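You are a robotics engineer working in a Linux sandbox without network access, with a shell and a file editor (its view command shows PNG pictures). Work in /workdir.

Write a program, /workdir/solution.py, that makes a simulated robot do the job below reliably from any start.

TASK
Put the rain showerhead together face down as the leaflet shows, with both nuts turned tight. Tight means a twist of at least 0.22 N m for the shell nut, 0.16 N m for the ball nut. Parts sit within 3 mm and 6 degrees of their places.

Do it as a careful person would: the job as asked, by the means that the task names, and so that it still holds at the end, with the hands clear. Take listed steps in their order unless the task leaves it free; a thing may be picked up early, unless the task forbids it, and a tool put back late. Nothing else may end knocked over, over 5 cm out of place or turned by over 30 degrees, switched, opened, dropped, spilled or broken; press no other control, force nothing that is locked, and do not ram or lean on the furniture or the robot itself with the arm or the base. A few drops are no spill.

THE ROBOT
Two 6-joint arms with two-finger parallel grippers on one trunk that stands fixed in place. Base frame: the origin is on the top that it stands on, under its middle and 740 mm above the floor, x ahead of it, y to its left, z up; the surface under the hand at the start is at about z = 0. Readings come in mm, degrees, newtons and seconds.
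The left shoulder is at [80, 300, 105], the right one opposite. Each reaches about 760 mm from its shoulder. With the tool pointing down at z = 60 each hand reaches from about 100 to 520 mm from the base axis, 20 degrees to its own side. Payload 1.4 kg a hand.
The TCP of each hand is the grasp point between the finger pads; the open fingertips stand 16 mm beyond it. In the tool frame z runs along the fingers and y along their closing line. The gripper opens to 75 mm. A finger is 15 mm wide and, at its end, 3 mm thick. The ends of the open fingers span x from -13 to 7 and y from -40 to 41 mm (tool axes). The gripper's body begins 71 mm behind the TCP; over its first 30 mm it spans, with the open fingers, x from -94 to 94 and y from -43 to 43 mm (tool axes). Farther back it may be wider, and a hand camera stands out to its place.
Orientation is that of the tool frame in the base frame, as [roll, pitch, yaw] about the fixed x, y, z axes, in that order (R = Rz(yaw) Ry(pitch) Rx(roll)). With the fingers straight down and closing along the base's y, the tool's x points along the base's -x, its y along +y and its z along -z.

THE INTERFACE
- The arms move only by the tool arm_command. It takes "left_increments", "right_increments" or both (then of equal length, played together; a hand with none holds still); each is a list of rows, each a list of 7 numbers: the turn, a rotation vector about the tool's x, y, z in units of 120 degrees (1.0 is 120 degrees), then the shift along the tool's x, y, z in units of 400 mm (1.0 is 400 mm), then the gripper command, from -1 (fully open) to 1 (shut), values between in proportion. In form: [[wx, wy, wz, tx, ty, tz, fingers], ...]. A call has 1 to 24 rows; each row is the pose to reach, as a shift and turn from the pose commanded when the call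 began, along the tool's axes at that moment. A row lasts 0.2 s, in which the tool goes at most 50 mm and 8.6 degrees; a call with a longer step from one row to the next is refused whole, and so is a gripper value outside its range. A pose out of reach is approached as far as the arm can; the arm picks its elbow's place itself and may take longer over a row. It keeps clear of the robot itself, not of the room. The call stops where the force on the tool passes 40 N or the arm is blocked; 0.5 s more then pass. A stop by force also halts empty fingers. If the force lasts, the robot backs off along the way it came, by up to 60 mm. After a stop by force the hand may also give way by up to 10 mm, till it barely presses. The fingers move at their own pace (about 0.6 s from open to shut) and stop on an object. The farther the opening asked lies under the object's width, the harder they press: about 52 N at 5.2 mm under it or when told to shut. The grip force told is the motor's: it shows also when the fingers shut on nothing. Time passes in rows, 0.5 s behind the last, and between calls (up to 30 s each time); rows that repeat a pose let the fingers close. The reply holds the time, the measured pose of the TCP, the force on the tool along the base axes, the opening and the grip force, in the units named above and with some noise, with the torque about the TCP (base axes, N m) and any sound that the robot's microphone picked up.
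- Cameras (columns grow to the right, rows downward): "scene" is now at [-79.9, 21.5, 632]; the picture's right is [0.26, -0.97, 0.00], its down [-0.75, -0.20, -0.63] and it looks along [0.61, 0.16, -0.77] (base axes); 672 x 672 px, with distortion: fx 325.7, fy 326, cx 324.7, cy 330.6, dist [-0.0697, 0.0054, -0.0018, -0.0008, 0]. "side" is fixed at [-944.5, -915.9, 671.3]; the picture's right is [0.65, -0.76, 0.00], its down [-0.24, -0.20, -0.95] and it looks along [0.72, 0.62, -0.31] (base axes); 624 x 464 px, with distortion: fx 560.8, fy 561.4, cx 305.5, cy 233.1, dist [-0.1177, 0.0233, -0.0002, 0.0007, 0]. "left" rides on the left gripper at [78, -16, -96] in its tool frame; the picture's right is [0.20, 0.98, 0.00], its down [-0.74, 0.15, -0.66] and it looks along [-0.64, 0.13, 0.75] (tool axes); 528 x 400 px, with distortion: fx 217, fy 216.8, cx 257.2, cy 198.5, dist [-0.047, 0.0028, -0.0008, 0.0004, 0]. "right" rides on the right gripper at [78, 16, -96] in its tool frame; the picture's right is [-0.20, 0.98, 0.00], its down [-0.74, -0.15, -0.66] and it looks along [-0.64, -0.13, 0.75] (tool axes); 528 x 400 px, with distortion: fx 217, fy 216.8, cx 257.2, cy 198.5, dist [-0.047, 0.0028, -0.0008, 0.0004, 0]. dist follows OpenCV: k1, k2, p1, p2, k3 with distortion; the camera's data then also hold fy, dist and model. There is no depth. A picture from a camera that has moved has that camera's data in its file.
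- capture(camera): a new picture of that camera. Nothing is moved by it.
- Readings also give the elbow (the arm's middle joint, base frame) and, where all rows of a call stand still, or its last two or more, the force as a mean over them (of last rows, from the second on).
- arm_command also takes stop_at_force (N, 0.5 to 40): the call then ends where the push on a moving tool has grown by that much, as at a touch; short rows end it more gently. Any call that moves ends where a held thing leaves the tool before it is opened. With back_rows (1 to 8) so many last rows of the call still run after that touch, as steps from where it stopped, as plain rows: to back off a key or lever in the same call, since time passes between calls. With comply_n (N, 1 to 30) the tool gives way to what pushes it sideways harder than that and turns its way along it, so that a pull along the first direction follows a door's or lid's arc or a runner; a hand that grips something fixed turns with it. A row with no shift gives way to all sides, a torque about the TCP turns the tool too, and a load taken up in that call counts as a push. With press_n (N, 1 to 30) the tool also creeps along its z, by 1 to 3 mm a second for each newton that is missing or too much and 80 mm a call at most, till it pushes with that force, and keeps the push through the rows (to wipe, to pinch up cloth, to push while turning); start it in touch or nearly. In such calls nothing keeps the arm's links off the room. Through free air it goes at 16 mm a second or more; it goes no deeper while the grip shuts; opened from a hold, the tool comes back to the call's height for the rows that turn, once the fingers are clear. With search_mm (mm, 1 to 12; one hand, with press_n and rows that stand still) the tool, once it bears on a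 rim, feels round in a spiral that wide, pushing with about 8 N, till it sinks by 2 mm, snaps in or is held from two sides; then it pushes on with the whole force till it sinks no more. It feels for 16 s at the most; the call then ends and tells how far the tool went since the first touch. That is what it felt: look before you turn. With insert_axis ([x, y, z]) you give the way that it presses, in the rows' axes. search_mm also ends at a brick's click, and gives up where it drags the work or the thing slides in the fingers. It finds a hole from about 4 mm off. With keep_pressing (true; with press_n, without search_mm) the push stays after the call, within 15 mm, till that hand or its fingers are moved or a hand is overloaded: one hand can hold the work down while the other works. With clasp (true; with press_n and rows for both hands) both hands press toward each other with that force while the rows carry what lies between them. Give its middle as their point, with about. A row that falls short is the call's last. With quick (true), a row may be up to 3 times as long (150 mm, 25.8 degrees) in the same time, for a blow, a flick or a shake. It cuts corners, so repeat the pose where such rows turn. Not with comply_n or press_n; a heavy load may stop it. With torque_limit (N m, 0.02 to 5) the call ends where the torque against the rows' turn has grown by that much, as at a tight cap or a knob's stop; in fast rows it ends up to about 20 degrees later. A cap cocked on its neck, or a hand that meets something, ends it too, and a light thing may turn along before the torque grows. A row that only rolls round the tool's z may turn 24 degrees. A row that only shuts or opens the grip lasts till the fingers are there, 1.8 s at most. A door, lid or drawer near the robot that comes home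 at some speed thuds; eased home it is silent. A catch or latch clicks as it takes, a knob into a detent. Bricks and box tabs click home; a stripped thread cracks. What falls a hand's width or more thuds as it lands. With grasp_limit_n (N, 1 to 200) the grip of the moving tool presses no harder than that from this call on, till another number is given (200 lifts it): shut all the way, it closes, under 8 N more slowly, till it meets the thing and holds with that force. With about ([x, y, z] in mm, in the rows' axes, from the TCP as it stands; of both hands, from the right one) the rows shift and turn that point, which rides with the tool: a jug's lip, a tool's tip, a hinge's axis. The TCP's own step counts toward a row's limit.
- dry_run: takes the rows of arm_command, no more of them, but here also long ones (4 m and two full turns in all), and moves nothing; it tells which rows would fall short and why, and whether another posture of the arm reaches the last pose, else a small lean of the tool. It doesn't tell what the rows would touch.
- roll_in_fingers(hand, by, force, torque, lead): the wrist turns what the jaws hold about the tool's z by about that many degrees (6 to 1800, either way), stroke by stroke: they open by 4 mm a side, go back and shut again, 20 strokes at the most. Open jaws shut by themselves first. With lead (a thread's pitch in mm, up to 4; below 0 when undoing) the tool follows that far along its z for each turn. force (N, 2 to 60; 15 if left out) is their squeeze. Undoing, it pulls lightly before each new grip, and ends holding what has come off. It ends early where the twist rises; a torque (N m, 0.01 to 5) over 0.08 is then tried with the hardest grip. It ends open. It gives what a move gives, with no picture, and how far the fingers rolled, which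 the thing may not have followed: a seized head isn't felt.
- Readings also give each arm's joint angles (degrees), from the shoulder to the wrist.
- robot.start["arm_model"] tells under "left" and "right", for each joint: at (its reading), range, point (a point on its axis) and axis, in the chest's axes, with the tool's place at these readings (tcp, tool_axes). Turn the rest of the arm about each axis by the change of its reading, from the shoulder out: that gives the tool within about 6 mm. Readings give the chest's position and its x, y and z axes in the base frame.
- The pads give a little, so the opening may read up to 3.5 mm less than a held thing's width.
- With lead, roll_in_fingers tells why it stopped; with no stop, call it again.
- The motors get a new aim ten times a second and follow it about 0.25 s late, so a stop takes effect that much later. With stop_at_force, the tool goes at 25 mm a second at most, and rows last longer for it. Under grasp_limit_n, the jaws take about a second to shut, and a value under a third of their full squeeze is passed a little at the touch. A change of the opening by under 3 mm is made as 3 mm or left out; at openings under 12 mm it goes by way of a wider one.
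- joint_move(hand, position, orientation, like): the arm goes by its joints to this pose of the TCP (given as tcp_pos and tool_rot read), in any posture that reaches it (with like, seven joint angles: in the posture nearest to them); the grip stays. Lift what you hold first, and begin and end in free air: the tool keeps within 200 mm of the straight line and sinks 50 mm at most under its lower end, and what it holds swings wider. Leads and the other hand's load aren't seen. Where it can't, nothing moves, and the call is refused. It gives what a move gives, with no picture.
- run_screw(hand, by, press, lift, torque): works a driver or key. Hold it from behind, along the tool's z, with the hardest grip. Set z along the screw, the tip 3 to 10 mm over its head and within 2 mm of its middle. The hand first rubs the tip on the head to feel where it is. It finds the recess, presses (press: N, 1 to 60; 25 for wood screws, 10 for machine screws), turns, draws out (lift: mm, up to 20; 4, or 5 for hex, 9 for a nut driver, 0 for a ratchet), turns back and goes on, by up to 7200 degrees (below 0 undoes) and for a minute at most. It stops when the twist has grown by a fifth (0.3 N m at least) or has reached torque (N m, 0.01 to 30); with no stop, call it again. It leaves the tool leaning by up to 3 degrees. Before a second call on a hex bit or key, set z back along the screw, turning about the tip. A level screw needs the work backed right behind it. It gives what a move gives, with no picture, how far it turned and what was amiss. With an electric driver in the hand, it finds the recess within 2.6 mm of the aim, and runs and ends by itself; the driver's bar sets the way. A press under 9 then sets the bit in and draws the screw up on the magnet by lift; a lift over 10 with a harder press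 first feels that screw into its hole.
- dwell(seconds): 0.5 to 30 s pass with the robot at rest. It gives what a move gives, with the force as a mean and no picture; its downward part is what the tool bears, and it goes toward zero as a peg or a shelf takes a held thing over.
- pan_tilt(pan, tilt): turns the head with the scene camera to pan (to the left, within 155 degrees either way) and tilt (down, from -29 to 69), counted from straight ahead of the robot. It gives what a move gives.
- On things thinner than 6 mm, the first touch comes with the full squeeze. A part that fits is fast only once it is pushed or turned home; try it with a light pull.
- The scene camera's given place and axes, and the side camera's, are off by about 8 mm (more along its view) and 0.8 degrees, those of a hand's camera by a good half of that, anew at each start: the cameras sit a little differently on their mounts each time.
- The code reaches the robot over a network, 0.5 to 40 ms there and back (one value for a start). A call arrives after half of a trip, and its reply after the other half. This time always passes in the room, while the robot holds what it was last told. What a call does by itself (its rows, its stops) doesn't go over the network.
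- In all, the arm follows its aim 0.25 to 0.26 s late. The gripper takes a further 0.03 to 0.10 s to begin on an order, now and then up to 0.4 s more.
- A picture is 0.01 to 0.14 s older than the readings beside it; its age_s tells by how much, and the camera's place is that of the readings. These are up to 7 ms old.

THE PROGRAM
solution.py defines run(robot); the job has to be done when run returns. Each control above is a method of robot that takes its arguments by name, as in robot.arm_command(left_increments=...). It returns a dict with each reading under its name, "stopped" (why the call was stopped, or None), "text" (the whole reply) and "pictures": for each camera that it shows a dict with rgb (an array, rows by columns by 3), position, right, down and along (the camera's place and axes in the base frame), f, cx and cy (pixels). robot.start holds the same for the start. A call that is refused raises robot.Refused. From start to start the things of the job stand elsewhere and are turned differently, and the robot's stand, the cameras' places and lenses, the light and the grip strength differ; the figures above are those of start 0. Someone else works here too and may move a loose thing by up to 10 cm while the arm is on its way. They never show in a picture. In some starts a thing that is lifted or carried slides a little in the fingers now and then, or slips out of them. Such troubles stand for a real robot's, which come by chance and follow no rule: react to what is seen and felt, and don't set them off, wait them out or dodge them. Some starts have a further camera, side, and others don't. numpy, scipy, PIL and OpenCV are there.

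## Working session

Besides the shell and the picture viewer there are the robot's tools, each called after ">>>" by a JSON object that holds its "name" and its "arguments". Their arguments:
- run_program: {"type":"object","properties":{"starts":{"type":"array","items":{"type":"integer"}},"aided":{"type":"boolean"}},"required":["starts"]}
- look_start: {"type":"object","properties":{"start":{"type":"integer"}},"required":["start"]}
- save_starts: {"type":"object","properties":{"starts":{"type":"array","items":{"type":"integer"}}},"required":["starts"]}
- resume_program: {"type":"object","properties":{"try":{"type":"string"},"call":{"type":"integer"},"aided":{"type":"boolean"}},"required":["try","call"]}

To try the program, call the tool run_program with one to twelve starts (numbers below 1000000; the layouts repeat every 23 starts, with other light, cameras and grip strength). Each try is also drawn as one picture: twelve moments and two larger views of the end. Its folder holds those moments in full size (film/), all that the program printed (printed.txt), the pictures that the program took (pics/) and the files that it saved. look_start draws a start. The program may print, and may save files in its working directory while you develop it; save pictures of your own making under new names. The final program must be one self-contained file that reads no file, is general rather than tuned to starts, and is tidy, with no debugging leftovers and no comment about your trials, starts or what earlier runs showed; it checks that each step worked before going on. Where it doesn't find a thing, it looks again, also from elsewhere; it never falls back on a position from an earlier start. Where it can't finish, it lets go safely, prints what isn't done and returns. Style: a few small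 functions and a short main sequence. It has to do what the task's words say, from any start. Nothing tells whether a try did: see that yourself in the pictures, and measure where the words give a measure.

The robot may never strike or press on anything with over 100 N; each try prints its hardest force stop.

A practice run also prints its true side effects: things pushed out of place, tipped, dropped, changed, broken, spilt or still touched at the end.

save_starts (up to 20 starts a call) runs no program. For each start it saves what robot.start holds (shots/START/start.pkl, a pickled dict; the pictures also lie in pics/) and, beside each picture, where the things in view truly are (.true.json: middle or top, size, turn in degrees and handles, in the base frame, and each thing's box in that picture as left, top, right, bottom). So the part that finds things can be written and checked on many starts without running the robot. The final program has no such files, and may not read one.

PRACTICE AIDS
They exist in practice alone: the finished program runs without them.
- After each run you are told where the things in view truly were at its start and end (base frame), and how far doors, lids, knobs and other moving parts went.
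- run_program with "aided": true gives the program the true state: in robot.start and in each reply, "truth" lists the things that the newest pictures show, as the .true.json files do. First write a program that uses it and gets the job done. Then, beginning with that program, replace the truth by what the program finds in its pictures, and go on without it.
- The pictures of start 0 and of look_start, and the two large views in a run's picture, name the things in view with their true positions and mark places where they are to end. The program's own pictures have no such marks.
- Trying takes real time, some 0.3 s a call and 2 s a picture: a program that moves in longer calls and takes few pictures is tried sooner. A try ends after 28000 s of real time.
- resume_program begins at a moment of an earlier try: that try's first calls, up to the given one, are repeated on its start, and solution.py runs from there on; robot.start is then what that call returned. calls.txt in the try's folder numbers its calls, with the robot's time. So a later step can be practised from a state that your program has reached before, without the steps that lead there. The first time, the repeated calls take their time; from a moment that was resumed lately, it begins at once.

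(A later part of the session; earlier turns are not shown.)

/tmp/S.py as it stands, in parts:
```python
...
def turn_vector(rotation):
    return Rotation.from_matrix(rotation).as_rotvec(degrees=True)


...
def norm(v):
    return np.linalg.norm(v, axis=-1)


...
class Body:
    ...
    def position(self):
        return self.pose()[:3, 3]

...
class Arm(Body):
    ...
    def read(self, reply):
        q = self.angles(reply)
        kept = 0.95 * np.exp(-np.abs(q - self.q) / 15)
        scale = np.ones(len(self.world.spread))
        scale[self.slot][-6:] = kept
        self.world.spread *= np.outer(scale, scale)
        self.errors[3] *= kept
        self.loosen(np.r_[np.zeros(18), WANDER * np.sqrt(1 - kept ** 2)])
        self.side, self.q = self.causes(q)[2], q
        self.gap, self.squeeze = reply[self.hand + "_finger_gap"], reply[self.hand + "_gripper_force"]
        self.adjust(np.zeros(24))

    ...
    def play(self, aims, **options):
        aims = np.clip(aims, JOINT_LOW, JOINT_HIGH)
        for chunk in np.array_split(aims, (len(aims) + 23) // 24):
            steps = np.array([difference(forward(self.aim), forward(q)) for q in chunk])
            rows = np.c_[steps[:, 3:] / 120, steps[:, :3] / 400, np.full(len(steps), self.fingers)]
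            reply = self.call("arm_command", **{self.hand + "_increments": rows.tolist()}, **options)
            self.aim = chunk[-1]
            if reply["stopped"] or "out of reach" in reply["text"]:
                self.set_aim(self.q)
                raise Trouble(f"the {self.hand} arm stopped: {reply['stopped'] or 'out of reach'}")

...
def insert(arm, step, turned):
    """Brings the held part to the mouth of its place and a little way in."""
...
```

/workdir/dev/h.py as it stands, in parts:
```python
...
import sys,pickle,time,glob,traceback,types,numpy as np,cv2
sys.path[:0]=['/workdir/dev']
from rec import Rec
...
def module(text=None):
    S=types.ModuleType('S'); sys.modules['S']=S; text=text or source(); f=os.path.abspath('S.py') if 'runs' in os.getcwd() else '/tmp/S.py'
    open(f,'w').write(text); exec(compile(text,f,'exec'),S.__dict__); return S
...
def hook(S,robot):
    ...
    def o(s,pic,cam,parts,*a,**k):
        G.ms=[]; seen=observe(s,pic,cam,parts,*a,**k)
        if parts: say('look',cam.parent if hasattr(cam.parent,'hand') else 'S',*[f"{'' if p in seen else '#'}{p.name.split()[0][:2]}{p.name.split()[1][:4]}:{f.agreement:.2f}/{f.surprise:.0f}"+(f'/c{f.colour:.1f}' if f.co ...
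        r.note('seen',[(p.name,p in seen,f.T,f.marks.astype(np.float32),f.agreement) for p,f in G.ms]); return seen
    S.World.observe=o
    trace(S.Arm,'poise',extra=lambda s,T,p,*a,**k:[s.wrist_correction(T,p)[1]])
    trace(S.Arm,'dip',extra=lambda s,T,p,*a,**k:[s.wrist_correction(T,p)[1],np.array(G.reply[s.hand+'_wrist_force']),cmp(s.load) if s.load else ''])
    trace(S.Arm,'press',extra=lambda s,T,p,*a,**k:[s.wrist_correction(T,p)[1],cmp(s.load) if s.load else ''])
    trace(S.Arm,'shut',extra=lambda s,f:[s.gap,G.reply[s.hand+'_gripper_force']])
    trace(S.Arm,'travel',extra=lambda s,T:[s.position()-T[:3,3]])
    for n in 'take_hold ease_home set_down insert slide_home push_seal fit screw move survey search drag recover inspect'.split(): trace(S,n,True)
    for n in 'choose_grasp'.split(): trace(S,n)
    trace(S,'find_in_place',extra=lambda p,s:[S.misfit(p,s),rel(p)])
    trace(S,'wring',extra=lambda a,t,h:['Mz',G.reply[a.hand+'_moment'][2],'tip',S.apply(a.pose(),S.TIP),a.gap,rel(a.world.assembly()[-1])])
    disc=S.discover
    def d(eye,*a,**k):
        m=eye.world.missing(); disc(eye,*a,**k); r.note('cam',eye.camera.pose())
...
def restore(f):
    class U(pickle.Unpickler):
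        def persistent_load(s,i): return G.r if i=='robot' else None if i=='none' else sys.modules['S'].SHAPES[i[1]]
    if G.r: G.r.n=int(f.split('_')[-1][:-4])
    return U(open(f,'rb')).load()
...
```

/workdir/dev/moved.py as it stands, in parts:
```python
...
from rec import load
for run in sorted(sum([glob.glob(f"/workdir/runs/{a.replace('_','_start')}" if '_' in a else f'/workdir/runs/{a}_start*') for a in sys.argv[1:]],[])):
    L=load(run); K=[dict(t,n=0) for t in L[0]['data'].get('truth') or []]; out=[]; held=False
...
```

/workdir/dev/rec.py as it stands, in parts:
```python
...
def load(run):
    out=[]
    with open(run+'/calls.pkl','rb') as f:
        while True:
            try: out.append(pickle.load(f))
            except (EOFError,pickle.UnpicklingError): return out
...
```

```bash
cd /workdir && X=zzz dev/T 041_3 300 320; cat > dev/mv.py <<'E'
"moves between calls a and b"
import sys; sys.path.insert(0,'/workdir/dev')
from h import *
from rec import load
a,b=map(int,sys.argv[2:4])
for e in load('/workdir/runs/'+sys.argv[1].replace('_','_start')):
    if a<=e['n']<=b:
        d=e['data']
        if e['name']=='move' and d['hand'][0] in (sys.argv[4:] or 'lr'): print(e['n'],d['hand'][0],'goal',d['path'][-1],'moved',d['q']-d['q0'],'lead',d['aim']-d['path'][-1],'err',d['q']-d['path'][-1],'' if d['free'] else 'contact')
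        if e['name']=='arm_command' and 'g' in sys.argv[4:]:
            h=[k for k in d['args'] if 'incr' in k][0][:-11]; r=d['reply']; print(e['n'],h,len(d['args'][h+'_increments']),'f',round(d['args'][h+'_increments'][-1][6],2),r[h+'_finger_gap'],r[h+'_gripper_force'],r['stopped'])
E
python dev/mv.py 041_3 305 319 r | sed 's/  */ /g'; python dev/mv.py 041_0 310 316 g
```

```text
 303 390 poise R [443.9 -302.6 26.6] [3.5 0. 16. ] 6 5 [14] [1.9 12.5 7.2]
 304 390 look R nopad:0.82/0
 318 409 poise R [443.3 -302.4 26.8] [3.5 0. 16. ] 6 0.80 [14] [1.9 10.8 7.6]
 319 411 dip R [443.3 -302.4 26.3] [3.5 0. 16. ] = 1.10 [1] [-10.4 19.3 9.3] [-0.8 -1. 3.2] 
 320 414 shut R 6 [1] 0.00 6.60
 320 414 !take_hold Trouble('the fingers did not close on the nozzle pad')
 320 414 >recover . nozzle_pad

305 r goal [ 0. 2.8 131.8 0.6 -0.6 -4.5] moved [-0.1 -0.4 -0. 0.3 0.2 -0.1] lead [ 1.4 -2.2 -2.4 2.5 2. -1.6] err [ 0.2 0. 0.3 -3. -1.6 0.2] 
306 r goal [ 0. 2.8 131.8 0.6 -0.6 -4.5] moved [ 0.1 0.1 0.1 -0.2 -0.1 0.1] lead [ 1.7 -0.7 -2.4 2.5 2. -0.4] err [ 0.3 0.1 0.4 -3.1 -1.7 0.3] 
307 r goal [ 0. 2.8 131.8 0.6 -0.6 -4.5] moved [-0.2 0.1 -0.1 -0.3 0.1 -0.4] lead [ 1.4 -0.7 -2.4 2.5 2. -1.6] err [ 0.1 0.2 0.4 -3.5 -1.7 -0.1] 
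308 r goal [ 0. 2.8 131.8 0.6 -0.7 -4.6] moved [ 0.2 -0.1 0.1 -0.2 0. 0.1] lead [ 1.7 -0.7 -2.4 2.5 2. -0.4] err [ 0.3 0.1 0.4 -3.7 -1.6 0.1] 
310 r goal [ 0.2 2.8 131.8 0.6 -0.7 -4.6] moved [-0.2 0.1 -0.1 1.7 -0.1 0.2] lead [ 1.4 -0.7 -2.4 2.5 2. -0.4] err [ 0.1 0.2 0.3 -3.4 -1.9 0.3] 
313 r goal [ 0.2 2.8 131.8 0.6 -0.7 -4.6] moved [-0.3 -0. 0. 2.8 -0. -1. ] lead [ 1.4 -0.7 -2.4 2.5 2. -1.6] err [-0. 0.1 0.5 -3. -2.1 -0.2] 
315 r goal [ 0.1 2.8 131.8 0.6 -0.7 -4.5] moved [-0.3 -0. -0. 1.3 -0. 0. ] lead [ 1.4 -0.7 -2.4 2.5 2. -0.4] err [-0. 0.2 0.7 -3.2 -2.4 -0.2] 
316 r goal [ 0. 2.8 131.8 0.6 -0.7 -4.5] moved [ 0.1 -0. -0. -0.1 0.1 0.2] lead [ 1.7 -0.7 -2.4 2.5 2. -0.4] err [ 0.1 0.1 0.7 -3.2 -2.3 0. ] 
318 r goal [ 0.2 2.8 131.9 0.6 -0.7 -4.5] moved [ 0. -0. 0.1 0.9 0.6 0. ] lead [ 1.7 -0.7 -2.4 2.5 2. -0.4] err [ 0.2 0.1 0.7 -3.3 -2. 0.1] 
319 r goal [ 0.4 3.4 132.6 -2.7 -2.7 -4.3] moved [ 0.1 1.9 0.1 -2. -0.5 0.4] lead [ 1.7 0.9 -2. 2. 2. -0.4] err [ 0.1 1.6 0.1 -2. -0.5 0.4] 
310 left 11 f -1.0 75.2 0.0 None
311 right 17 f -1.0 75.2 0.2 None
313 right 6 f 0.13 43.6 2.5 None
314 right 4 f 0.13 32.8 0.0 stopped in row 4 (right hand): the held thing left the tool; the commanded pose is now the measured one
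316 left 2 f -1.0 75.2 0.0 None
```

```bash
cd /workdir && X=zzz dev/T 041_3 284 290 | tail -9; python dev/mv.py 041_3 219 220 r | sed 's/  */ /g';  python dev/mv.py 041_3 287 292 r | sed 's/  */ /g'; python dev/mv.py 041_3 407 409 r | sed 's/  */ /g'; dev/T 041_3 218 218 | tail -3;  dev/T 041_3 405 407 | tail -4; python dev/see.py 041_start3 221:all 289:all 304:all 410:all size=500 n=4; cp m1.png m2.png;  python dev/see.py 041_start0 143:pad 146:pad 153:plate 312:all size=500 n=4 pad=1.6 && python -c "
import cv2,numpy as np
cv2.imwrite('m1.png',np.vstack([cv2.imread('m2.png'),cv2.imread('m1.png')]))"; dev/T 041_0 128 146
```

```text
 286 365 choose_grasp nozzle_pad (15,25,0,35) . = (157.55,-60.32,25,R) [0]
 286 365 >move nozzle_pad .
 286 365 choose_grasp nozzle_pad (15,25,0,35,42) . = (59.60,-0.32,42,R) [0]
 286 365 >take_hold nozzle_pad (59.60,-0.32,42,R)
 287 369 travel L [249.3 316.6 140. ] [1] [-2.1 -1.7 0.6]
 288 371 travel R [445. -302.1 59.5] [1] [-4.2 9.3 -21.9]
 289 371 look R nopad:0.84/2 fllimi:0.80/2
 289 371 look R nopad:0.82/1

220 r goal [ 15. 5.2 112.1 50.4 9.8 40.6] moved [-53.6 -22.4 33.9 -15.8 9.2 55.5] lead [ 0.1 2.5 -1.6 1.9 0.3 0.1] err [-1.6 1.2 1.3 -1.9 -3.2 -2. ] 
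288 r goal [ 0.1 0.4 127. 8.7 -0.7 -4.4] moved [-26.1 26.6 -5.4 -23.8 10.5 15.5] lead [ 1.5 2.4 -2.4 1.5 2. 2. ] err [ 0.1 2.7 1.5 -1.9 -2.5 1.8] 
290 r goal [ -0. 2.9 131.8 0.4 -0.6 -4.6] moved [ 0.1 1.5 3.3 -8.5 0.7 -0.1] lead [ 1.7 0.8 -1.6 1.5 2. 0.4] err [ 0.4 1.6 0.1 -2.2 -2. 1.9] 
291 r goal [ -0. 2.8 131.8 0.5 -0.6 -4.6] moved [-0.1 0. -0. -0.4 0. -1.5] lead [ 1.5 -0.6 -2. 2.5 2. -1.3] err [ 0.3 1.7 0.1 -2.7 -1.9 0.4] 
292 r goal [ -0. 2.8 131.8 0.5 -0.6 -4.6] moved [-0.2 -1.8 0.2 -0.4 -0.1 -0.2] lead [ 1.4 -2.1 -2. 2.5 2. -1.5] err [ 0.1 -0.1 0.2 -3.1 -2.1 0.2] 
409 r goal [ 4.7 31.8 76.9 78.9 22.5 107.5] moved [-57.9 48.7 -59.4 56.5 28.4 111.2] lead [ 0.1 2.7 -2.4 2.1 1.6 -0.5] err [-0.6 0.7 3. -3.5 -1.7 -2.6] 
 218 278 choose_grasp nozzle_pad (15,25,0,35) . = (16.22,-31.71,15,R) [0]
 218 278 >take_hold nozzle_pad (16.22,-31.71,15,R)

 406 528 choose_grasp nozzle_pad (15,25,0,35) . = (33.81,-105.57,25,R) [0]
 406 528 >take_hold nozzle_pad (33.81,-105.57,25,R)
 407 532 travel L [249.3 316.6 140. ] [1] [0.6 -0.3 -1.2]

 132 179 dip L [352.2 27.5 26.8] [2.1 0. 16. ] = -0.12 [1] [-0.1 -0.1 -0.4] [-2.8 2. 0.4] 
 133 182 shut L 6 [1] 11.20 18.40
 133 182 take_hold = L [11]
 135 183 look L nopad:0.84/9
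 137 189 travel L [251.8 -36.4 55.7] [2] [2.4 1.2 -0.2]
 138 192 travel R [300. -250. 103.6] [1] [-0.4 -4.8 0.3]
 139 192 look L faplat:0.58/5 jering:0.80/2
 139 192 look L nopad:0.86/4
 140 192 look R faplat:0.56/4 jering:0.57/24 nopad:0.77/1
 140 192 >insert L nozzle_pad 0
 142 194 look L faplat:0.62/1 jering:0.76/2
 142 194 look L nopad:0.87/4
 143 194 look R faplat:0.60/6 jering:0.62/11 nopad:0.72/1
Traceback (most recent call last):
  File "/workdir/dev/see.py", line 25, in <module>
    p=P[int(n)]; fits=F.get(int(n),[]); pic=S.Picture(p['pic'])
      ~^^^^^^^^
KeyError: 146
```

```bash
cd /workdir && X=zzz dev/T 041_0 144 150; python dev/mv.py 041_3 190 221 r | sed 's/  */ /g' | cut -c1-200; python dev/see.py 041_start0 142:plate 143:plate 153:plate 312:all size=500 n=4 pad=1.1 && python -c "
import cv2,numpy as np
cv2.imwrite('m1.png',np.vstack([cv2.imread('m2.png'),cv2.imread('m1.png')]))"
```

```text
 149 201 poise L [253.2 -38.3 34.9] [5.9 -0.2 25.6] 4 0.25 [6] [5.1 -0. 0.2]
 150 202 dip L [253.2 -38.3 34.9] [5.9 -0.2 25.6] 8 = -1.92 [1] [-1.6 -1.5 -0.4] [-2.3 6.5 4.4] nozzle pad: est [254.5 -41.9 17. ] tilt 0.9 true [256 -50 18] y-60 t15

192 r goal [ 67.7 26.5 89.5 51.8 -1.4 -16.4] moved [ 0.4 -1. 0.3 -0.3 0.8 0.9] lead [ 0.3 -1.3 0.8 -0.9 0.6 0.6] err [-0. 0.2 -0. 0.1 -0.2 0. ] 
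195 r goal [ 68.3 37.4 74.2 67. 0.4 -15.5] moved [ 0.7 8.9 -13. 12.7 1.7 0.7] lead [ 0.3 1.1 -1.2 0.7 0.6 0.6] err [ 0.1 -1.7 2.4 -2.3 -0.3 -0.2] 
196 r goal [ 68.3 37.3 74.2 67. 0.4 -15.5] moved [-0.1 0.1 0. 0.1 -0. 0. ] lead [ 0.1 2.6 -2.4 2. 0.7 0. ] err [-0. -1.7 2.4 -2.2 -0.3 -0.2] 
198 r goal [ 68.3 37.3 74.1 67. 0.4 -15.5] moved [-0. 1.2 -2.4 2.5 0.1 0. ] lead [ 0.1 2.8 -2.4 2. 0.9 0.7] err [ 0. -1.8 3.3 -2.9 -0.2 -0.2] 
199 r goal [ 68.2 37.3 74.1 67. 0.4 -15.5] moved [ 0. -0.1 0.3 -0.2 0. 0. ] lead [ 0.1 2.8 -2.4 2. 0.3 0.1] err [ 0.1 -1.8 3.7 -3.1 -0.2 -0.2] 
200 r goal [ 68.3 37.3 74.1 67. 0.4 -15.5] moved [-0. 0.1 -0.3 0.2 -0.1 -0. ] lead [ 0.1 2.8 -2.4 2. 0.3 0.1] err [ 0. -1.7 3.4 -2.9 -0.3 -0.2] 
201 r goal [ 68.2 37.3 74.1 67. 0.4 -15.5] moved [0. 0.1 0.1 0. 0.2 0. ] lead [ 0.1 2.8 -2.4 2. 0.9 0.1] err [ 0.1 -1.6 3.4 -2.9 -0.1 -0.2] 
202 r goal [ 68.2 37.3 74.1 67. 0.4 -15.5] moved [-0. -0. 0.4 -0.3 -0.1 -0. ] lead [ 0.1 2.8 -2.4 2. 0.3 0.1] err [ 0.1 -1.6 3.8 -3.2 -0.2 -0.2] 
203 r goal [ 68.2 37.3 74.1 67. 0.4 -15.5] moved [ 0. 0. 0. -0. 0. 0.] lead [ 0.1 2.8 -2.4 2. 0.3 0.1] err [ 0.1 -1.6 3.8 -3.2 -0.2 -0.2] 
204 r goal [ 68.2 37.3 74.1 67. 0.4 -15.5] moved [-0.2 -0.1 0.3 -0.3 -0. -0.1] lead [ 0.1 2.8 -2.4 2. 0.3 0.1] err [-0.1 -1.7 4.1 -3.5 -0.2 -0.3] 
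205 r goal [ 68.1 37.3 74.1 67. 0.4 -15.5] moved [ 0. 0. -0.2 0.2 0. 0.1] lead [ 0.1 2.8 -2.4 2. 0.3 0.7] err [ 0.1 -1.7 3.9 -3.3 -0.2 -0.1] 
206 r goal [ 68.2 37.3 74.1 67. 0.4 -15.5] moved [-0. 0. 0.3 -0.2 0. -0.1] lead [ 0.1 2.8 -2.4 2. 0.3 0.1] err [ 0. -1.7 4.1 -3.5 -0.2 -0.2] 
207 r goal [ 68.2 37.3 74.1 67. 0.4 -15.5] moved [ 0.1 -0.1 0.1 -0.1 -0. -0. ] lead [ 0.1 2.8 -2.4 2. 0.3 0.1] err [ 0.1 -1.8 4.2 -3.6 -0.2 -0.3] 
208 r goal [ 68.2 37.3 74.1 67. 0.4 -15.5] moved [-0. 0.1 -0.4 0.4 0. 0.1] lead [ 0.1 2.8 -2.4 2. 0.3 0.7] err [ 0. -1.7 3.8 -3.2 -0.2 -0.2] 
209 r goal [ 68.2 36.6 78. 63.8 0.2 -15.6] moved [ 0.1 -0.1 1.1 -1.4 -0. 0. ] lead [ 0.1 2.8 -2. 2. 0.3 0.1] err [ 0.1 -1. 1.1 -1.4 -0. 0. ] contact
212 r goal [ 66.6 37.5 76.5 64.4 -3. -16.7] moved [-1.4 -0.1 0.1 -0.1 -3. -1.3] lead [-0.1 2.8 -2.4 2. -0.3 -0.6] err [ 0.3 -2. 2.7 -2.1 0.2 -0.2] contact
216 r goal [ 67. 32.7 75.8 67. -2.8 -17. ] moved [-0.1 -5. -1.9 3.9 0. -0.1] lead [ 0.1 -1.5 -2.4 2. 0.3 0.1] err [ 0. -3.9 3.7 -2.8 0. -0. ] 
220 r goal [ 15. 5.2 112.1 50.4 9.8 40.6] moved [-53.6 -22.4 33.9 -15.8 9.2 55.5] lead [ 0.1 2.5 -1.6 1.9 0.3 0.1] err [-1.6 1.2 1.3 -1.9 -3.2 -2. ] 
```

View /workdir/m1.png

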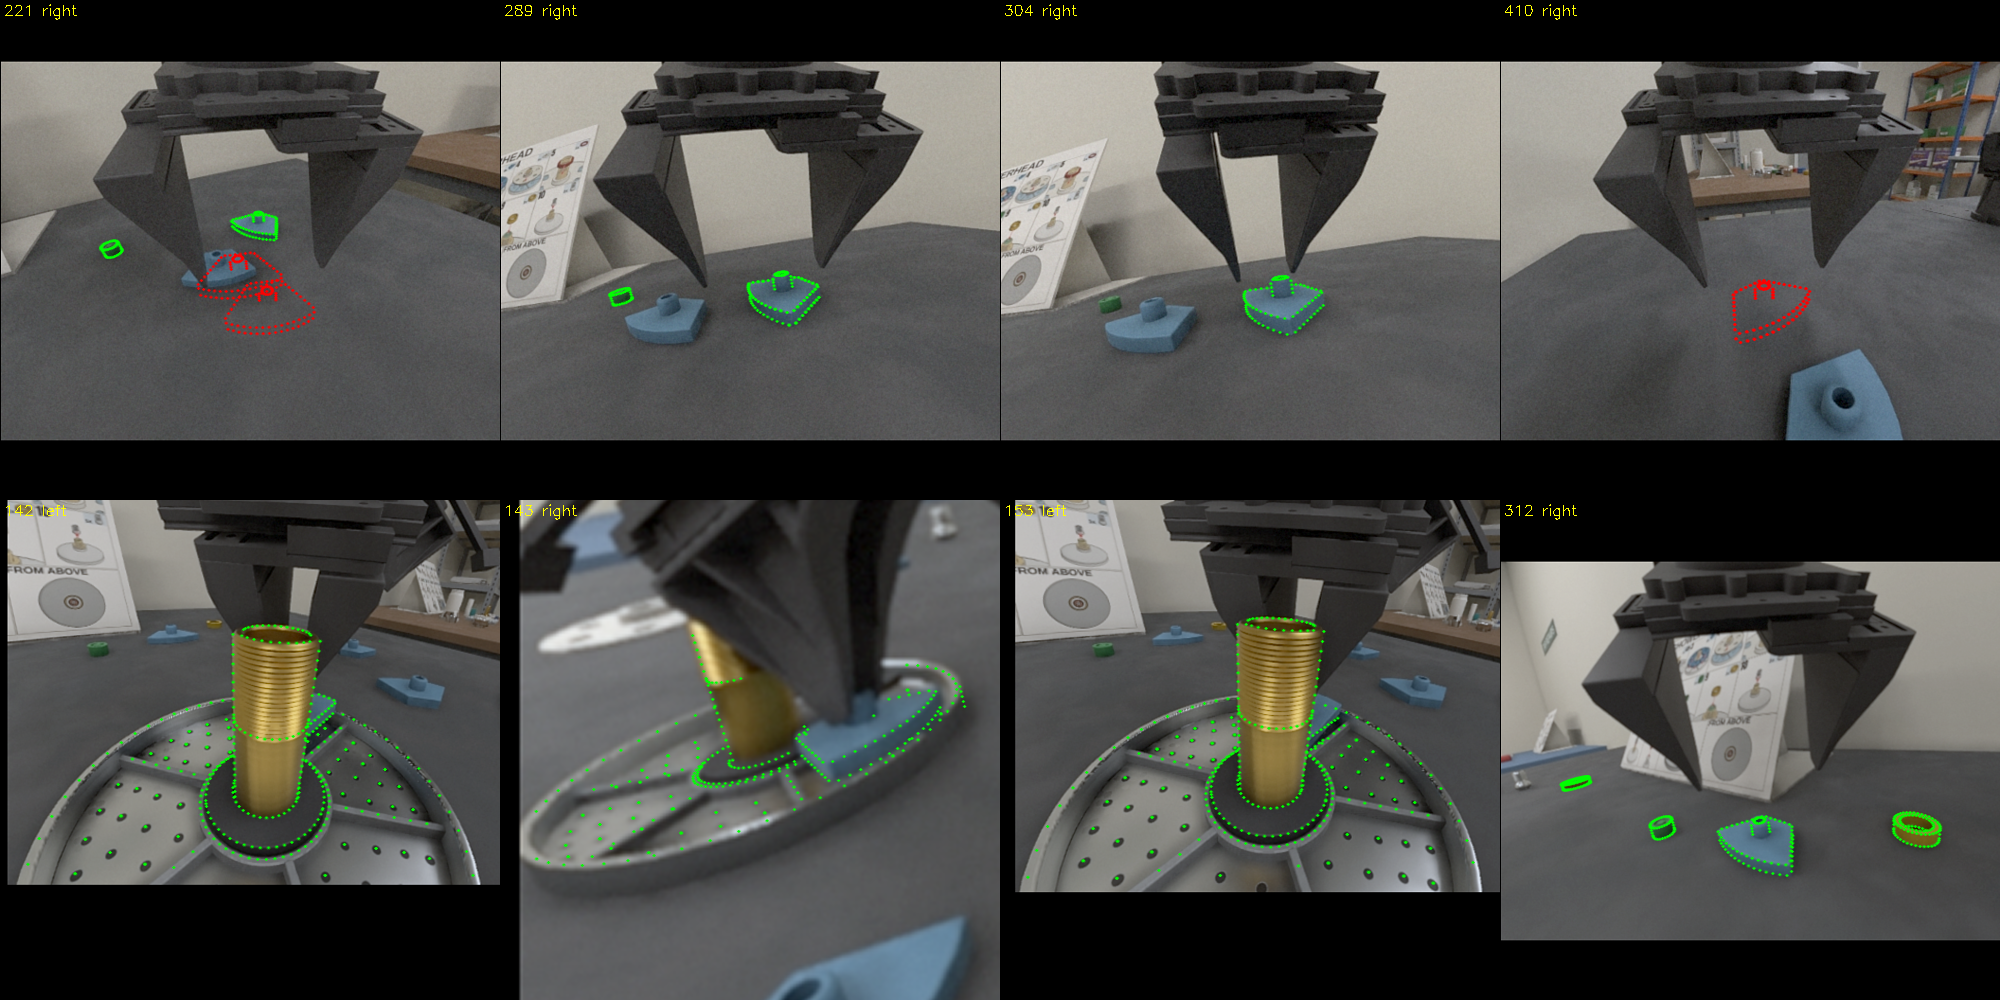

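```bash
cd /workdir; python - <<'E'
import sys; sys.path.insert(0,'/workdir/dev')
from h import *
from rec import load
for e in load('/workdir/runs/041_start3'):
    if 192<=e['n']<=196 and e['name'] in('arm_command','joint_move'):
        d=e['data']; print(e['n'],{k:(np.array(v)[:,:6]*([120]*3+[400]*3) if 'incr' in k else v) for k,v in d['args'].items()}); r=d['reply']; print(r['clock'],r['right_tcp_pos'],r['right_tool_rot'],r['right_wrist_force'],r['stopped'])
print(r['text'])
E
X=zzz dev/T 041_3 183 195 170
```

```text
192 {'right_increments': array([[ 0.5, -0.5,  0.2, -0.3,  0.2, -2.4],
       [ 1.4, -1.4,  0.7, -2.2,  0.4, -7.1],
       [ 2. , -1.9,  0.8, -3.5,  0.3, -9.9],
       [ 2. , -1.9,  0.8, -3.5,  0.3, -9.9]]), 'quick': True}
250.6 [216.4, 60.6, 42.4] [-178.1, 11.8, -95.6] [3.0, 5.8, -1.0] None
195 {'right_increments': array([[-0.8,  1.8, -0.1,  1.5,  0.4,  6.3],
       [-1.1,  5.8,  0.1,  2.2,  0.5,  9.3],
       [-1.3,  9.3,  0.2,  1.9,  0.2, 10.4],
       [-1.6, 12.7,  0.2,  1.9, -0.2, 11.3],
       [-1.6, 12.7,  0.2,  1.9, -0.2, 11.3]]), 'quick': True}
252.3 [216.6, 62.0, 40.4] [-179.0, 3.0, -95.9] [-2.9, -9.1, -2.2] None
196 {'right_increments': array([[-0.2, -0.9, -0.6,  0.7, -0.3,  1.2],
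       [-0.3,  0.7, -0.5,  1.6, -1.3,  4.2],
       [-0.3,  1.6, -0.4,  2. , -1.8,  4.6],
       [-0.3,  1.6, -0.4,  2. , -1.8,  4.6]]), 'quick': True}
253.6 [216.7, 61.1, 40.0] [-179.1, 2.8, -96.0] [-0.2, 1.6, 0.9] None
clock: 253.6
left_tcp_pos: [301.5, 252.8, 105.3]
left_tool_rot: [179.4, 36.9, 132.4]
left_wrist_force: [2.6, 1.6, 2.8]
left_moment: [0.06, 0.14, 0.08]
left_finger_gap: 75.0
left_gripper_force: 0.1
left_joint angles: [0.2, -24.4, 0.0, 131.5, 45.5, 64.2, -40.8]
left_elbow: [-28.8, 300.0, 345.0]
right_tcp_pos: [216.7, 61.1, 40.0]
right_tool_rot: [-179.1, 2.8, -96.0]
right_wrist_force: [-0.2, 1.6, 0.9]
right_moment: [-0.01, 0.05, 0.02]
right_finger_gap: 12.0
right_gripper_force: 6.0
right_joint angles: [68.3, 35.7, 0.0, 76.5, 64.8, 90.1, -15.7]
right_elbow: [124.0, -137.9, 319.0]
right joints allow a turn about the tool's z of: [0.0, -100.0]
chest position: [-0.0, -0.0, 105.3]
chest axes: [[1.0, 0.0, 0.0], [0.0, 1.0, 0.0], [0.0, 0.0, 1.0]]
head pan, tilt: [35.0, 52.0]
 186 245 poise R [220.4 45. 33.6] [3.9 0.6 24.4] 4 0.25 [6] [5.1 0.1 0. ]
 187 246 dip R [220.4 45. 33.6] [3.9 0.6 24.4] 8 = -1.26 [1] [-1.3 -0.7 -0.3] [-0.9 -4.9 3.5] nozzle pad: est [220. 44.1 17.3] tilt 0.7 true [220 52 18] y99 t13
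 189 249 press R [220.4 45. 33.6] [3.9 0.6 24.4] 6 = -1.09 [2] [-0.8 -0.7 -0.4] nozzle pad: est [220.2 44.2 17.9] tilt 0.7 true [220 52 18] y99 t13
 190 249 look R faplat:0.51/1 jering:0.50/2
 190 249 look R nopad:0.56/8
 191 249 look L #faplat:0.30/4 jering:0.59/4 #nopad:0.33/3
 192 251 poise R [220.5 44.8 34.6] [3.6 1.7 25.5] 4 3 [1] [2.7 -0.6 0.6]
 193 251 look R faplat:0.47/2 jering:0.48/1
 193 251 look R nopad:0.52/18
 194 251 look L #faplat:0.31/15 jering:0.49/1 nopad:0.60/13
```

```bash
cd /workdir && dev/T 041_4 205 216 | grep -v look | tail -14; dev/T 041_5 733 746 | grep -v wring;  dev/T 041_2 664 690 | cut -c1-170;  dev/T 041_0 838 849 | cut -c1-170; dev/T 041_3 806 815 170
```

```text
 206 281 choose_grasp nozzle_pad (15,25,0,35) . = (20.38,132.24,0,R) [0]
 206 281 >take_hold nozzle_pad (20.38,132.24,0,R)
 207 287 travel L [249.3 316.6 140. ] [1] [0.2 -0.9 0.5]
 208 290 TEXT right hand out of reach, approached as far as the arm can: row 12 (row 12: the arm would meet the robot's body; short by 3.0 mm and 3.0 degrees)
 209 291 !travel Trouble('the right arm stopped: out of reach')
 209 291 >recover . nozzle_pad
 213 299 travel R [249.3 -316.6 140. ] [1] [-0. 0.7 -0.2]
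 213 299 >search .
 213 299 >fit nozzle_pad nozzle_pad
 213 299 choose_grasp nozzle_pad (15,25,0,35) . = (20.44,132.24,0,R) [0]
 213 299 >take_hold nozzle_pad (20.44,132.24,0,R)
 214 303 travel R [179.8 -238.2 65.7] [1] [0.2 1. -1. ]
 216 304 TEXT right hand out of reach, approached as far as the arm can: row 3 (row 3: the arm would meet the robot's body; short by 9.0 mm and 1.0 degrees)

 733 1025 dip L [230.5 29.9 93.9] [0. 0. 16.] = 1.68 [1] [1.7 0.8 -0. ] [-1.7 1.9 0.7] 
 734 1027 shut L 50 [1] 34.20 46.30
 741 1040 travel R [300. -250. 148.4] [1] [0.1 -2.3 -0. ]
 741 1040 >inspect L ball_nut ball_nut
 742 1040 look L #bashel:0.63/29 shnut:0.55/6/c0.7 bajoin:0.60/14
 743 1040 look R faplat:0.56/1 bashel:0.94/1 shnut:0.75/0 bajoin:0.75/6
 743 1040 look L banut:0.75/6
 743 1040 look R banut:0.85/3
 743 1040 find_in_place ball_nut ball_nut [0] (1.31,-0.73,0.34) no truth
 743 1040 CHECKPOINT 743 inlet strainer
 743 1040 >move face_plate .
 743 1040 choose_grasp face_plate (15,25,0,35,42) . = (149.17,-27.44,15,L) [0]
 743 1040 >take_hold face_plate (149.17,-27.44,15,L)
 744 1043 travel R [249.3 -316.6 140. ] [1] [-0.9 0.1 -0. ]
 745 1045 travel L [225.7 37.2 120.2] [1] [-1. -0.4 -0.5]
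 746 1045 look L bashel:0.55/1 shnut:0.82/2 bajoin:0.80/2 banut:0.77/2
 746 1045 look L
 746 1045 look L
 746 1045 !take_hold Trouble('the face plate is not where it was')
 746 1045 >recover . inlet_strainer

 664 924 look L faplat:0.70/2 bashel:0.88/1 shnut:0.93/0 fllimi:0.73/10
 668 929 dip R [226.8 -12.9 96.4] [3.3 -0.6 20.9] 9 = -2.20 [1] [-2.3 0.1 0.2] [-5. -5.8 3.9] flow limiter: est [230. -5.9 80.1] tilt 1.0 true [232 7 80] y50 t15
 670 932 press R [226.8 -12.9 96.4] [3.3 -0.6 20.9] 6 = -2.27 [2] [-2. 0.2 0.4] flow limiter: est [230. -5.8 80.4] tilt 1.0 true [232 7 80] y50 t15
 671 932 look R faplat:0.92/2 bashel:0.86/2 shnut:0.72/3
 671 932 look R
 671 932 look R
 671 932 look R fllimi:0.94/0/c0.7
 672 932 look L faplat:0.65/2 bashel:0.85/2 shnut:0.91/0
 674 934 look R faplat:0.72/4 bashel:0.89/2 shnut:0.80/5
 674 934 look R fllimi:0.71/3
 675 934 look L faplat:0.56/1 bashel:0.86/1 shnut:0.91/0 fllimi:0.56/1
 681 942 dip R [228.4 -9. 94.7] [5.8 -0.7 17.6] 9 = 1.49 [1] [1.3 0.5 -0. ] [-4.1 -6.7 5.9] flow limiter: est [230.5 -4.6 83.8] tilt 0.8 true [235 13 82] y47 t17
 683 945 press R [228.4 -9. 94.7] [5.8 -0.7 17.6] 6 = 1.17 [2] [1.7 0.2 0.2] flow limiter: est [230.1 -4.7 84.1] tilt 0.9 true [235 13 82] y48 t17
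 684 945 look R faplat:0.82/1 bashel:0.85/2 shnut:0.78/4
 684 945 look R fllimi:0.65/2
 685 945 look L faplat:0.57/1 bashel:0.85/1 shnut:0.92/0 fllimi:0.53/14
 687 946 look R faplat:0.57/2 bashel:0.83/3 shnut:0.76/3
 687 946 look R fllimi:0.69/2
 688 946 look L faplat:0.69/1 bashel:0.82/1 shnut:0.89/0 fllimi:0.56/3

 840 1094 dip R [237.3 -17.3 91.3] [16.5 0.5 6. ] 9 = -4.77 [1] [-8.5 8.2 0.3] [-1.7 -2.5 0.6] flow limiter: est [236.1 -19.2 76.9] tilt 0.2 true [241 9 73] y-58 t16
 841 1094 look R faplat:0.69/1 bashel:0.71/1 shnut:0.64/0
 841 1094 look R #fllimi:0.38/3/c0.5
 841 1094 look R #fllimi:0.39/3/c0.5
 841 1094 look R #fllimi:0.55/2/c0.5
 842 1094 look L #faplat:0.42/7 bashel:0.89/0 shnut:0.73/0
 842 1094 >slide_home R flow_limiter 80
 845 1099 press R [237.5 -16.9 83.3] [16.5 0.5 6. ] 7 = -0.24 [2] [-2.4 6.9 -0.5] flow limiter: est [236.4 -19.6 74.4] tilt 1.0 true [242 9 71] y-58 t17
 846 1100 >inspect R flow_limiter flow_limiter
 848 1102 look R #faplat:0.43/9 bashel:0.59/5 shnut:0.69/2
 849 1102 look L faplat:0.56/3 bashel:0.92/1 shnut:0.84/0
 849 1102 !find_in_place Trouble('the flow limiter is not at its place')
 849 1102 >recover . flow_limiter

 809 1046 dip R [237.6 -0.3 94. ] [1.1 15.7 17.4] 4 = -1.53 [1] [-1.3 -2.2 0.1] [1.9 3.8 7.4] stem seal: est [224.7 7.6 78.5] tilt 3.8 true [225 5 79] y174 t3
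 810 1046 look R faplat:0.62/1 nopad:0.88/0/c0.8 nopad:0.73/0 nopad:0.89/1 nopad:0.91/7 nopad:0.87/3 spdisc:0.77/3
 810 1046 look R stseal:0.76/0
 811 1046 look L faplat:0.66/1 nopad:0.81/1/c0.7 nopad:0.76/0/c0.7 nopad:0.78/1/c0.7 spdisc:0.71/1 stseal:0.54/3
 812 1048 >inspect R stem_seal stem_seal
 814 1050 look R faplat:0.57/3 nopad:0.76/0/c0.8 nopad:0.79/2 nopad:0.83/1 nopad:0.86/5 nopad:0.89/2 spdisc:0.76/2
 815 1050 look L faplat:0.64/3 nopad:0.79/1/c0.8 nopad:0.69/0/c0.7 nopad:0.75/1/c0.6 spdisc:0.74/0
 815 1050 !find_in_place Trouble('the stem seal is not at its place')
 815 1050 >recover . stem_seal
```

```bash
cd /workdir && cat > dev/tilt.py <<'E'
"true pose of a named part and the lean of the tool, per call"
import sys; sys.path.insert(0,'/workdir/dev')
from h import *
from rec import load
a,b=map(int,sys.argv[2:4]); out=[]
for e in load('/workdir/runs/'+sys.argv[1].replace('_','_start')):
    if a<=e['n']<=b and e['name']=='arm_command':
        d=e['data']; h=[k for k in d['args'] if 'incr' in k][0][:-11]; r=d['reply']
        T=[t for t in r['truth'] if sys.argv[4] in t['name']]
        if T and r[h+'_gripper_force']>2:
            t=min(T,key=lambda t:np.linalg.norm(np.subtract(t['centre'],r[h+'_tcp_pos'])))
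            out.append(f"{e['n']}:z{t['centre'][2]:.0f} t{t['tilt']} l{r[h+'_tool_rot'][1]:.0f} F{r[h+'_gripper_force']:.0f}")
print(*out,sep=' | ')
E
python dev/tilt.py 041_2 648 672 limiter; python dev/tilt.py 041_0 800 842 limiter; python dev/tilt.py 041_0 132 152 pad; python dev/tilt.py 041_3 168 190 pad; python - <<'E'
import sys; sys.path.insert(0,'/workdir/dev')
from h import *
S=module()
for run in ('041_start5','041_start0'):
  for f in sorted(glob.glob(f'/workdir/runs/{run}/ck_*'),key=lambda f:int(f.split('_')[-1][:-4]))[::3]:
    w=restore(f); print(f[-9:],w.plate.position()[:2],*[f"{a.parent.T[:3,3]-a.base}{S.turn_vector(a.parent.T[:3,:3])} {a.errors[0]} c{a.camera.T[:3,3]}" for a in w.arms])
E
python dev/see.py 041_start2 660:limiter 661:limiter 663:limiter 664:limiter 671:limiter 674:limiter 675:limiter 684:limiter size=400 n=4 pad=3
```

```text
648:z85 t17 l31 F14 | 649:z84 t17 l31 F14 | 650:z84 t17 l31 F14 | 651:z84 t17 l31 F14 | 652:z85 t17 l31 F14 | 653:z84 t17 l31 F14 | 654:z84 t17 l31 F14 | 655:z84 t17 l31 F14 | 656:z84 t17 l31 F14 | 657:z82 t16 l30 F14 | 658:z82 t16 l30 F15 | 659:z82 t16 l30 F14 | 662:z85 t16 l30 F14 | 665:z83 t15 l29 F14 | 666:z87 t17 l30 F14 | 667:z86 t16 l30 F14 | 668:z80 t15 l29 F14 | 669:z80 t15 l29 F14 | 670:z80 t15 l29 F14
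800:z85 t9 l35 F13 | 803:z85 t9 l35 F13 | 804:z85 t9 l35 F13 | 805:z85 t9 l35 F13 | 806:z85 t9 l35 F13 | 807:z78 t8 l34 F12 | 810:z84 t22 l47 F13 | 811:z85 t24 l49 F13 | 812:z85 t23 l48 F13 | 813:z85 t23 l49 F12 | 814:z85 t23 l49 F12 | 815:z85 t23 l49 F13 | 816:z85 t23 l49 F12 | 817:z85 t23 l49 F13 | 818:z85 t23 l49 F13 | 819:z85 t23 l49 F13 | 820:z85 t23 l49 F12 | 821:z85 t23 l49 F13 | 822:z85 t23 l49 F12 | 823:z85 t23 l49 F13 | 826:z84 t17 l42 F13 | 827:z84 t17 l42 F12 | 828:z84 t17 l43 F13 | 829:z83 t17 l42 F13 | 830:z83 t17 l42 F13 | 831:z83 t17 l42 F12 | 832:z83 t17 l42 F12 | 833:z83 t17 l42 F13 | 834:z83 t17 l42 F12 | 835:z83 t17 l42 F13 | 836:z83 t17 l42 F13 | 837:z83 t17 l42 F13 | 838:z83 t17 l42 F13 | 839:z83 t17 l42 F13 | 840:z73 t16 l41 F13
133:z10 t0 l30 F18 | 134:z39 t0 l30 F18 | 136:z101 t1 l31 F18 | 137:z40 t1 l31 F18 | 141:z23 t1 l30 F18 | 144:z23 t1 l30 F18 | 145:z23 t1 l30 F18 | 146:z24 t1 l30 F18 | 147:z23 t1 l30 F18 | 148:z23 t1 l30 F18 | 149:z23 t1 l30 F18 | 150:z18 t15 l29 F18 | 151:z18 t15 l29 F18 | 152:z18 t15 l29 F18
168:z21 t3 l19 F6 | 169:z21 t3 l19 F6 | 170:z21 t3 l19 F6 | 171:z21 t3 l19 F6 | 172:z21 t3 l19 F6 | 173:z16 t9 l18 F6 | 174:z16 t8 l18 F6 | 175:z16 t8 l18 F6 | 178:z21 t3 l14 F6 | 181:z23 t2 l12 F6 | 182:z23 t1 l12 F6 | 183:z23 t2 l12 F6 | 184:z23 t2 l12 F5 | 185:z23 t2 l12 F6 | 186:z23 t2 l12 F6 | 187:z18 t13 l11 F6 | 188:z18 t13 l11 F6 | 189:z18 t13 l11 F6
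ck_34.pkl [338.8  67. ] [-4.2  2.3 -0.8][ 0.1 -0.6  0. ] [ 0.2 -0.1 -0.1 -1.3  0.6 -1.5] c[ 81.1 -15.6 -95.1] [-10.8   1.7   0.1][-0. -1.  0.] [ 0.1  0.5 -0.3 -3.   0.5  0.5] c[ 69.6  13.8 -87.9]
k_173.pkl [229.    6.6] [-9.2  7.6 -2.2][ 0.2 -0.7  0. ] [ 0.7 -0.1 -0.4 -1.   0.6 -1.5] c[ 81.  -15.6 -95.2] [-9.1  6.9  0.4][-0.  -1.1  0. ] [ 0.7  0.6 -0.1 -3.1  0.5  0.5] c[ 69.5  13.9 -88. ]
k_281.pkl [226.8  11. ] [-13.2  11.8  -0.8][ 0.3 -0.6  0. ] [ 1.1 -0.4  0.1 -1.4  0.7 -1.6] c[ 81.  -15.6 -95.2] [-8.5 10.2 -0.7][-0. -1.  0.] [ 1.2  0.5 -0.1 -2.9  0.5  0.6] c[ 69.5  13.7 -88.2]
k_390.pkl [227.   18.4] [-17.2  17.6  -2.4][ 0.2 -0.7  0. ] [ 1.7 -0.3 -0.4 -1.1  0.6 -1.7] c[ 81.  -15.5 -95.2] [-4.4 15.5 -0.5][-0.1 -0.8  0. ] [ 1.9  0.2  0.  -2.9  0.5  0.6] c[ 69.5  13.7 -88.1]
k_579.pkl [228.4  26.5] [-17.8  18.3  -1.9][ 0.2 -0.6  0. ] [ 2.1 -0.1 -0.5 -1.   0.6 -1.6] c[ 81.3 -15.6 -94.6] [-1.9 16.5 -0.4][-0.1 -0.9  0. ] [ 2.2  0.2  0.  -2.9  0.5  0.6] c[ 69.4  13.7 -88.1]
k_743.pkl [228.7  35.9] [-20.1  18.4  -2.2][ 0.2 -0.6  0. ] [ 2.3 -0.1 -0.6 -0.9  0.4 -1.7] c[ 81.5 -15.4 -94.6] [-1.5 16.5 -0.3][-0.1 -0.9  0. ] [ 2.5  0.2  0.1 -2.9  0.5  0.6] c[ 69.4  13.8 -88. ]
ck_34.pkl [321.7 195.8] [16.   8.9 -2.5][ 0.  -0.2  0. ] [ 0.4 -0.3  0.   4.   1.2 -1.7] c[ 75.9 -15.5 -93.7] [ 4.6  3.4 -1.6][-0.3 -0.7 -0. ] [-0.4 -0.5  0.3  0.1 -2.2 -1.8] c[ 77.   17.8 -96. ]
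k_211.pkl [229.8  -1.4] [17.8  9.4 -3.1][ 0.1 -0.3  0. ] [ 0.2 -0.3  0.1  4.1  1.4 -1.8] c[ 75.9 -15.7 -93.3] [ 4.2  2.7 -2.1][-0.1 -1.1 -0. ] [-0.4 -0.1  0.2  0.1 -2.3 -1.8] c[ 76.9  18.1 -96.2]
k_356.pkl [223.2   5.3] [15.2 10.7 -2.2][ 0.1 -0.4  0. ] [ 0.7 -0.7  0.7  3.9  1.3 -1.8] c[ 75.7 -15.8 -93.1] [ 5.7  4.7 -1. ][-0.2 -1.  -0. ] [-0.   0.1  0.4 -0.3 -2.4 -1.9] c[ 76.8  17.9 -96.2]
k_603.pkl [234.  -24.5] [31.5 -1.4 -1.9][ 0.1 -0.3 -0. ] [-1.6 -0.4  0.4  3.8  1.4 -1.7] c[ 75.7 -15.8 -93.1] [-0.9 -5.8 -0. ][-0.1 -1.2 -0. ] [-2.3 -0.2  0.9 -0.3 -2.3 -1.9] c[ 76.7  18.3 -96. ]
k_905.pkl [231.4 -25.2] [32.  -2.7 -3.8][ 0.1 -0.3 -0. ] [-2.3 -0.3 -0.1  4.5  1.3 -1.8] c[ 76.1 -15.6 -92.7] [-7.2 -7.6 -0.4][-0.1 -1.2 -0.1] [-2.8 -0.   0.6 -0.2 -2.3 -1.8] c[ 76.8  18.  -96.5]
_1090.pkl [231.3 -26.2] [29.1 -2.8 -4.9][ 0.  -0.3 -0. ] [-2.4 -0.3 -0.4  4.7  1.2 -1.9] c[ 76.2 -15.6 -92.9] [-10.  -8.  -1.][-0.1 -1.2 -0.1] [-2.8 -0.   0.5 -0.1 -2.2 -1.7] c[ 76.8  18.  -96.5]
```

View /workdir/m1.png

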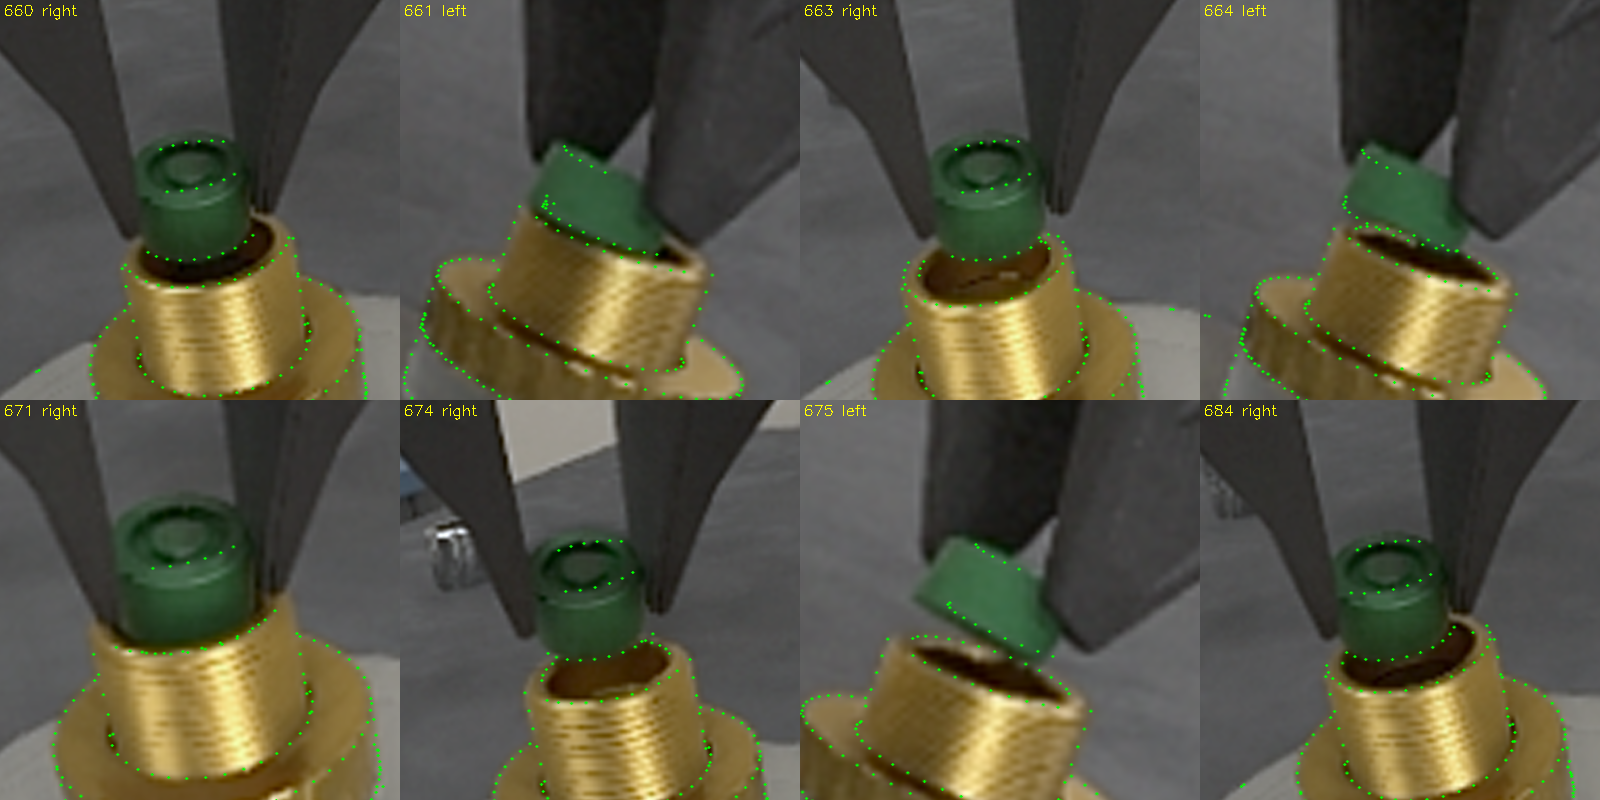

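```bash
cd /workdir; grep -n "fit flow_limiter" runs/041_start[012]/trace.txt | cut -c1-60; python dev/tilt.py 041_2 618 650 limiter; dev/T 041_2 618 648 | grep "fllimi\|look R$\|dip" | cut -c1-150
```

```text
runs/041_start0/trace.txt:801: 779 1016 >fit flow_limiter fl
runs/041_start0/trace.txt:857: 856 1113 >fit flow_limiter fl
runs/041_start1/trace.txt:715: 712  929 >fit flow_limiter fl
runs/041_start2/trace.txt:641: 620  873 >fit flow_limiter fl
runs/041_start2/trace.txt:757: 742 1007 >fit flow_limiter fl
runs/041_start2/trace.txt:871: 874 1148 >fit flow_limiter fl
628:z6 t0 l14 F14 | 629:z41 t0 l14 F14 | 631:z95 t3 l17 F13 | 635:z84 t3 l17 F14 | 636:z84 t4 l17 F14 | 639:z84 t4 l17 F14 | 640:z84 t4 l17 F14 | 641:z78 t3 l16 F14 | 644:z84 t21 l35 F14 | 647:z85 t17 l31 F14 | 648:z85 t17 l31 F14 | 649:z84 t17 l31 F14 | 650:z84 t17 l31 F14
 623 879 look R fllimi:0.94/1
 625 882 look R fllimi:0.96/1
 627 884 dip R [203.1 -410.5 23.5] [1.2 0. 16. ] = -0.11 [1] [-0.1 0.5 -1.4] [-1.2 1.1 0.9] 
 630 888 look R fllimi:0.98/2
 633 896 look R fllimi:0.91/0
 634 896 look L faplat:0.52/8 bashel:0.85/4 shnut:0.91/2 fllimi:0.84/6
 637 899 look R fllimi:0.95/1
 638 899 look L faplat:0.67/3 bashel:0.85/2 shnut:0.89/1 fllimi:0.82/2
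 641 903 dip R [227.7 -9.2 98.7] [0.6 -0.3 22.8] 9 = -4.54 [1] [-4.6 0.6 -0.1] [-4.4 -5.9 0.1] flow limiter: est [230.2 -3.6 77.7] tilt 0.9 true [231 
 642 903 look R
 642 903 look R
 642 903 look R fllimi:0.77/3
 645 906 look R fllimi:0.82/3
 646 906 look L faplat:0.70/1 bashel:0.87/3 shnut:0.91/1 fllimi:0.59/2
```

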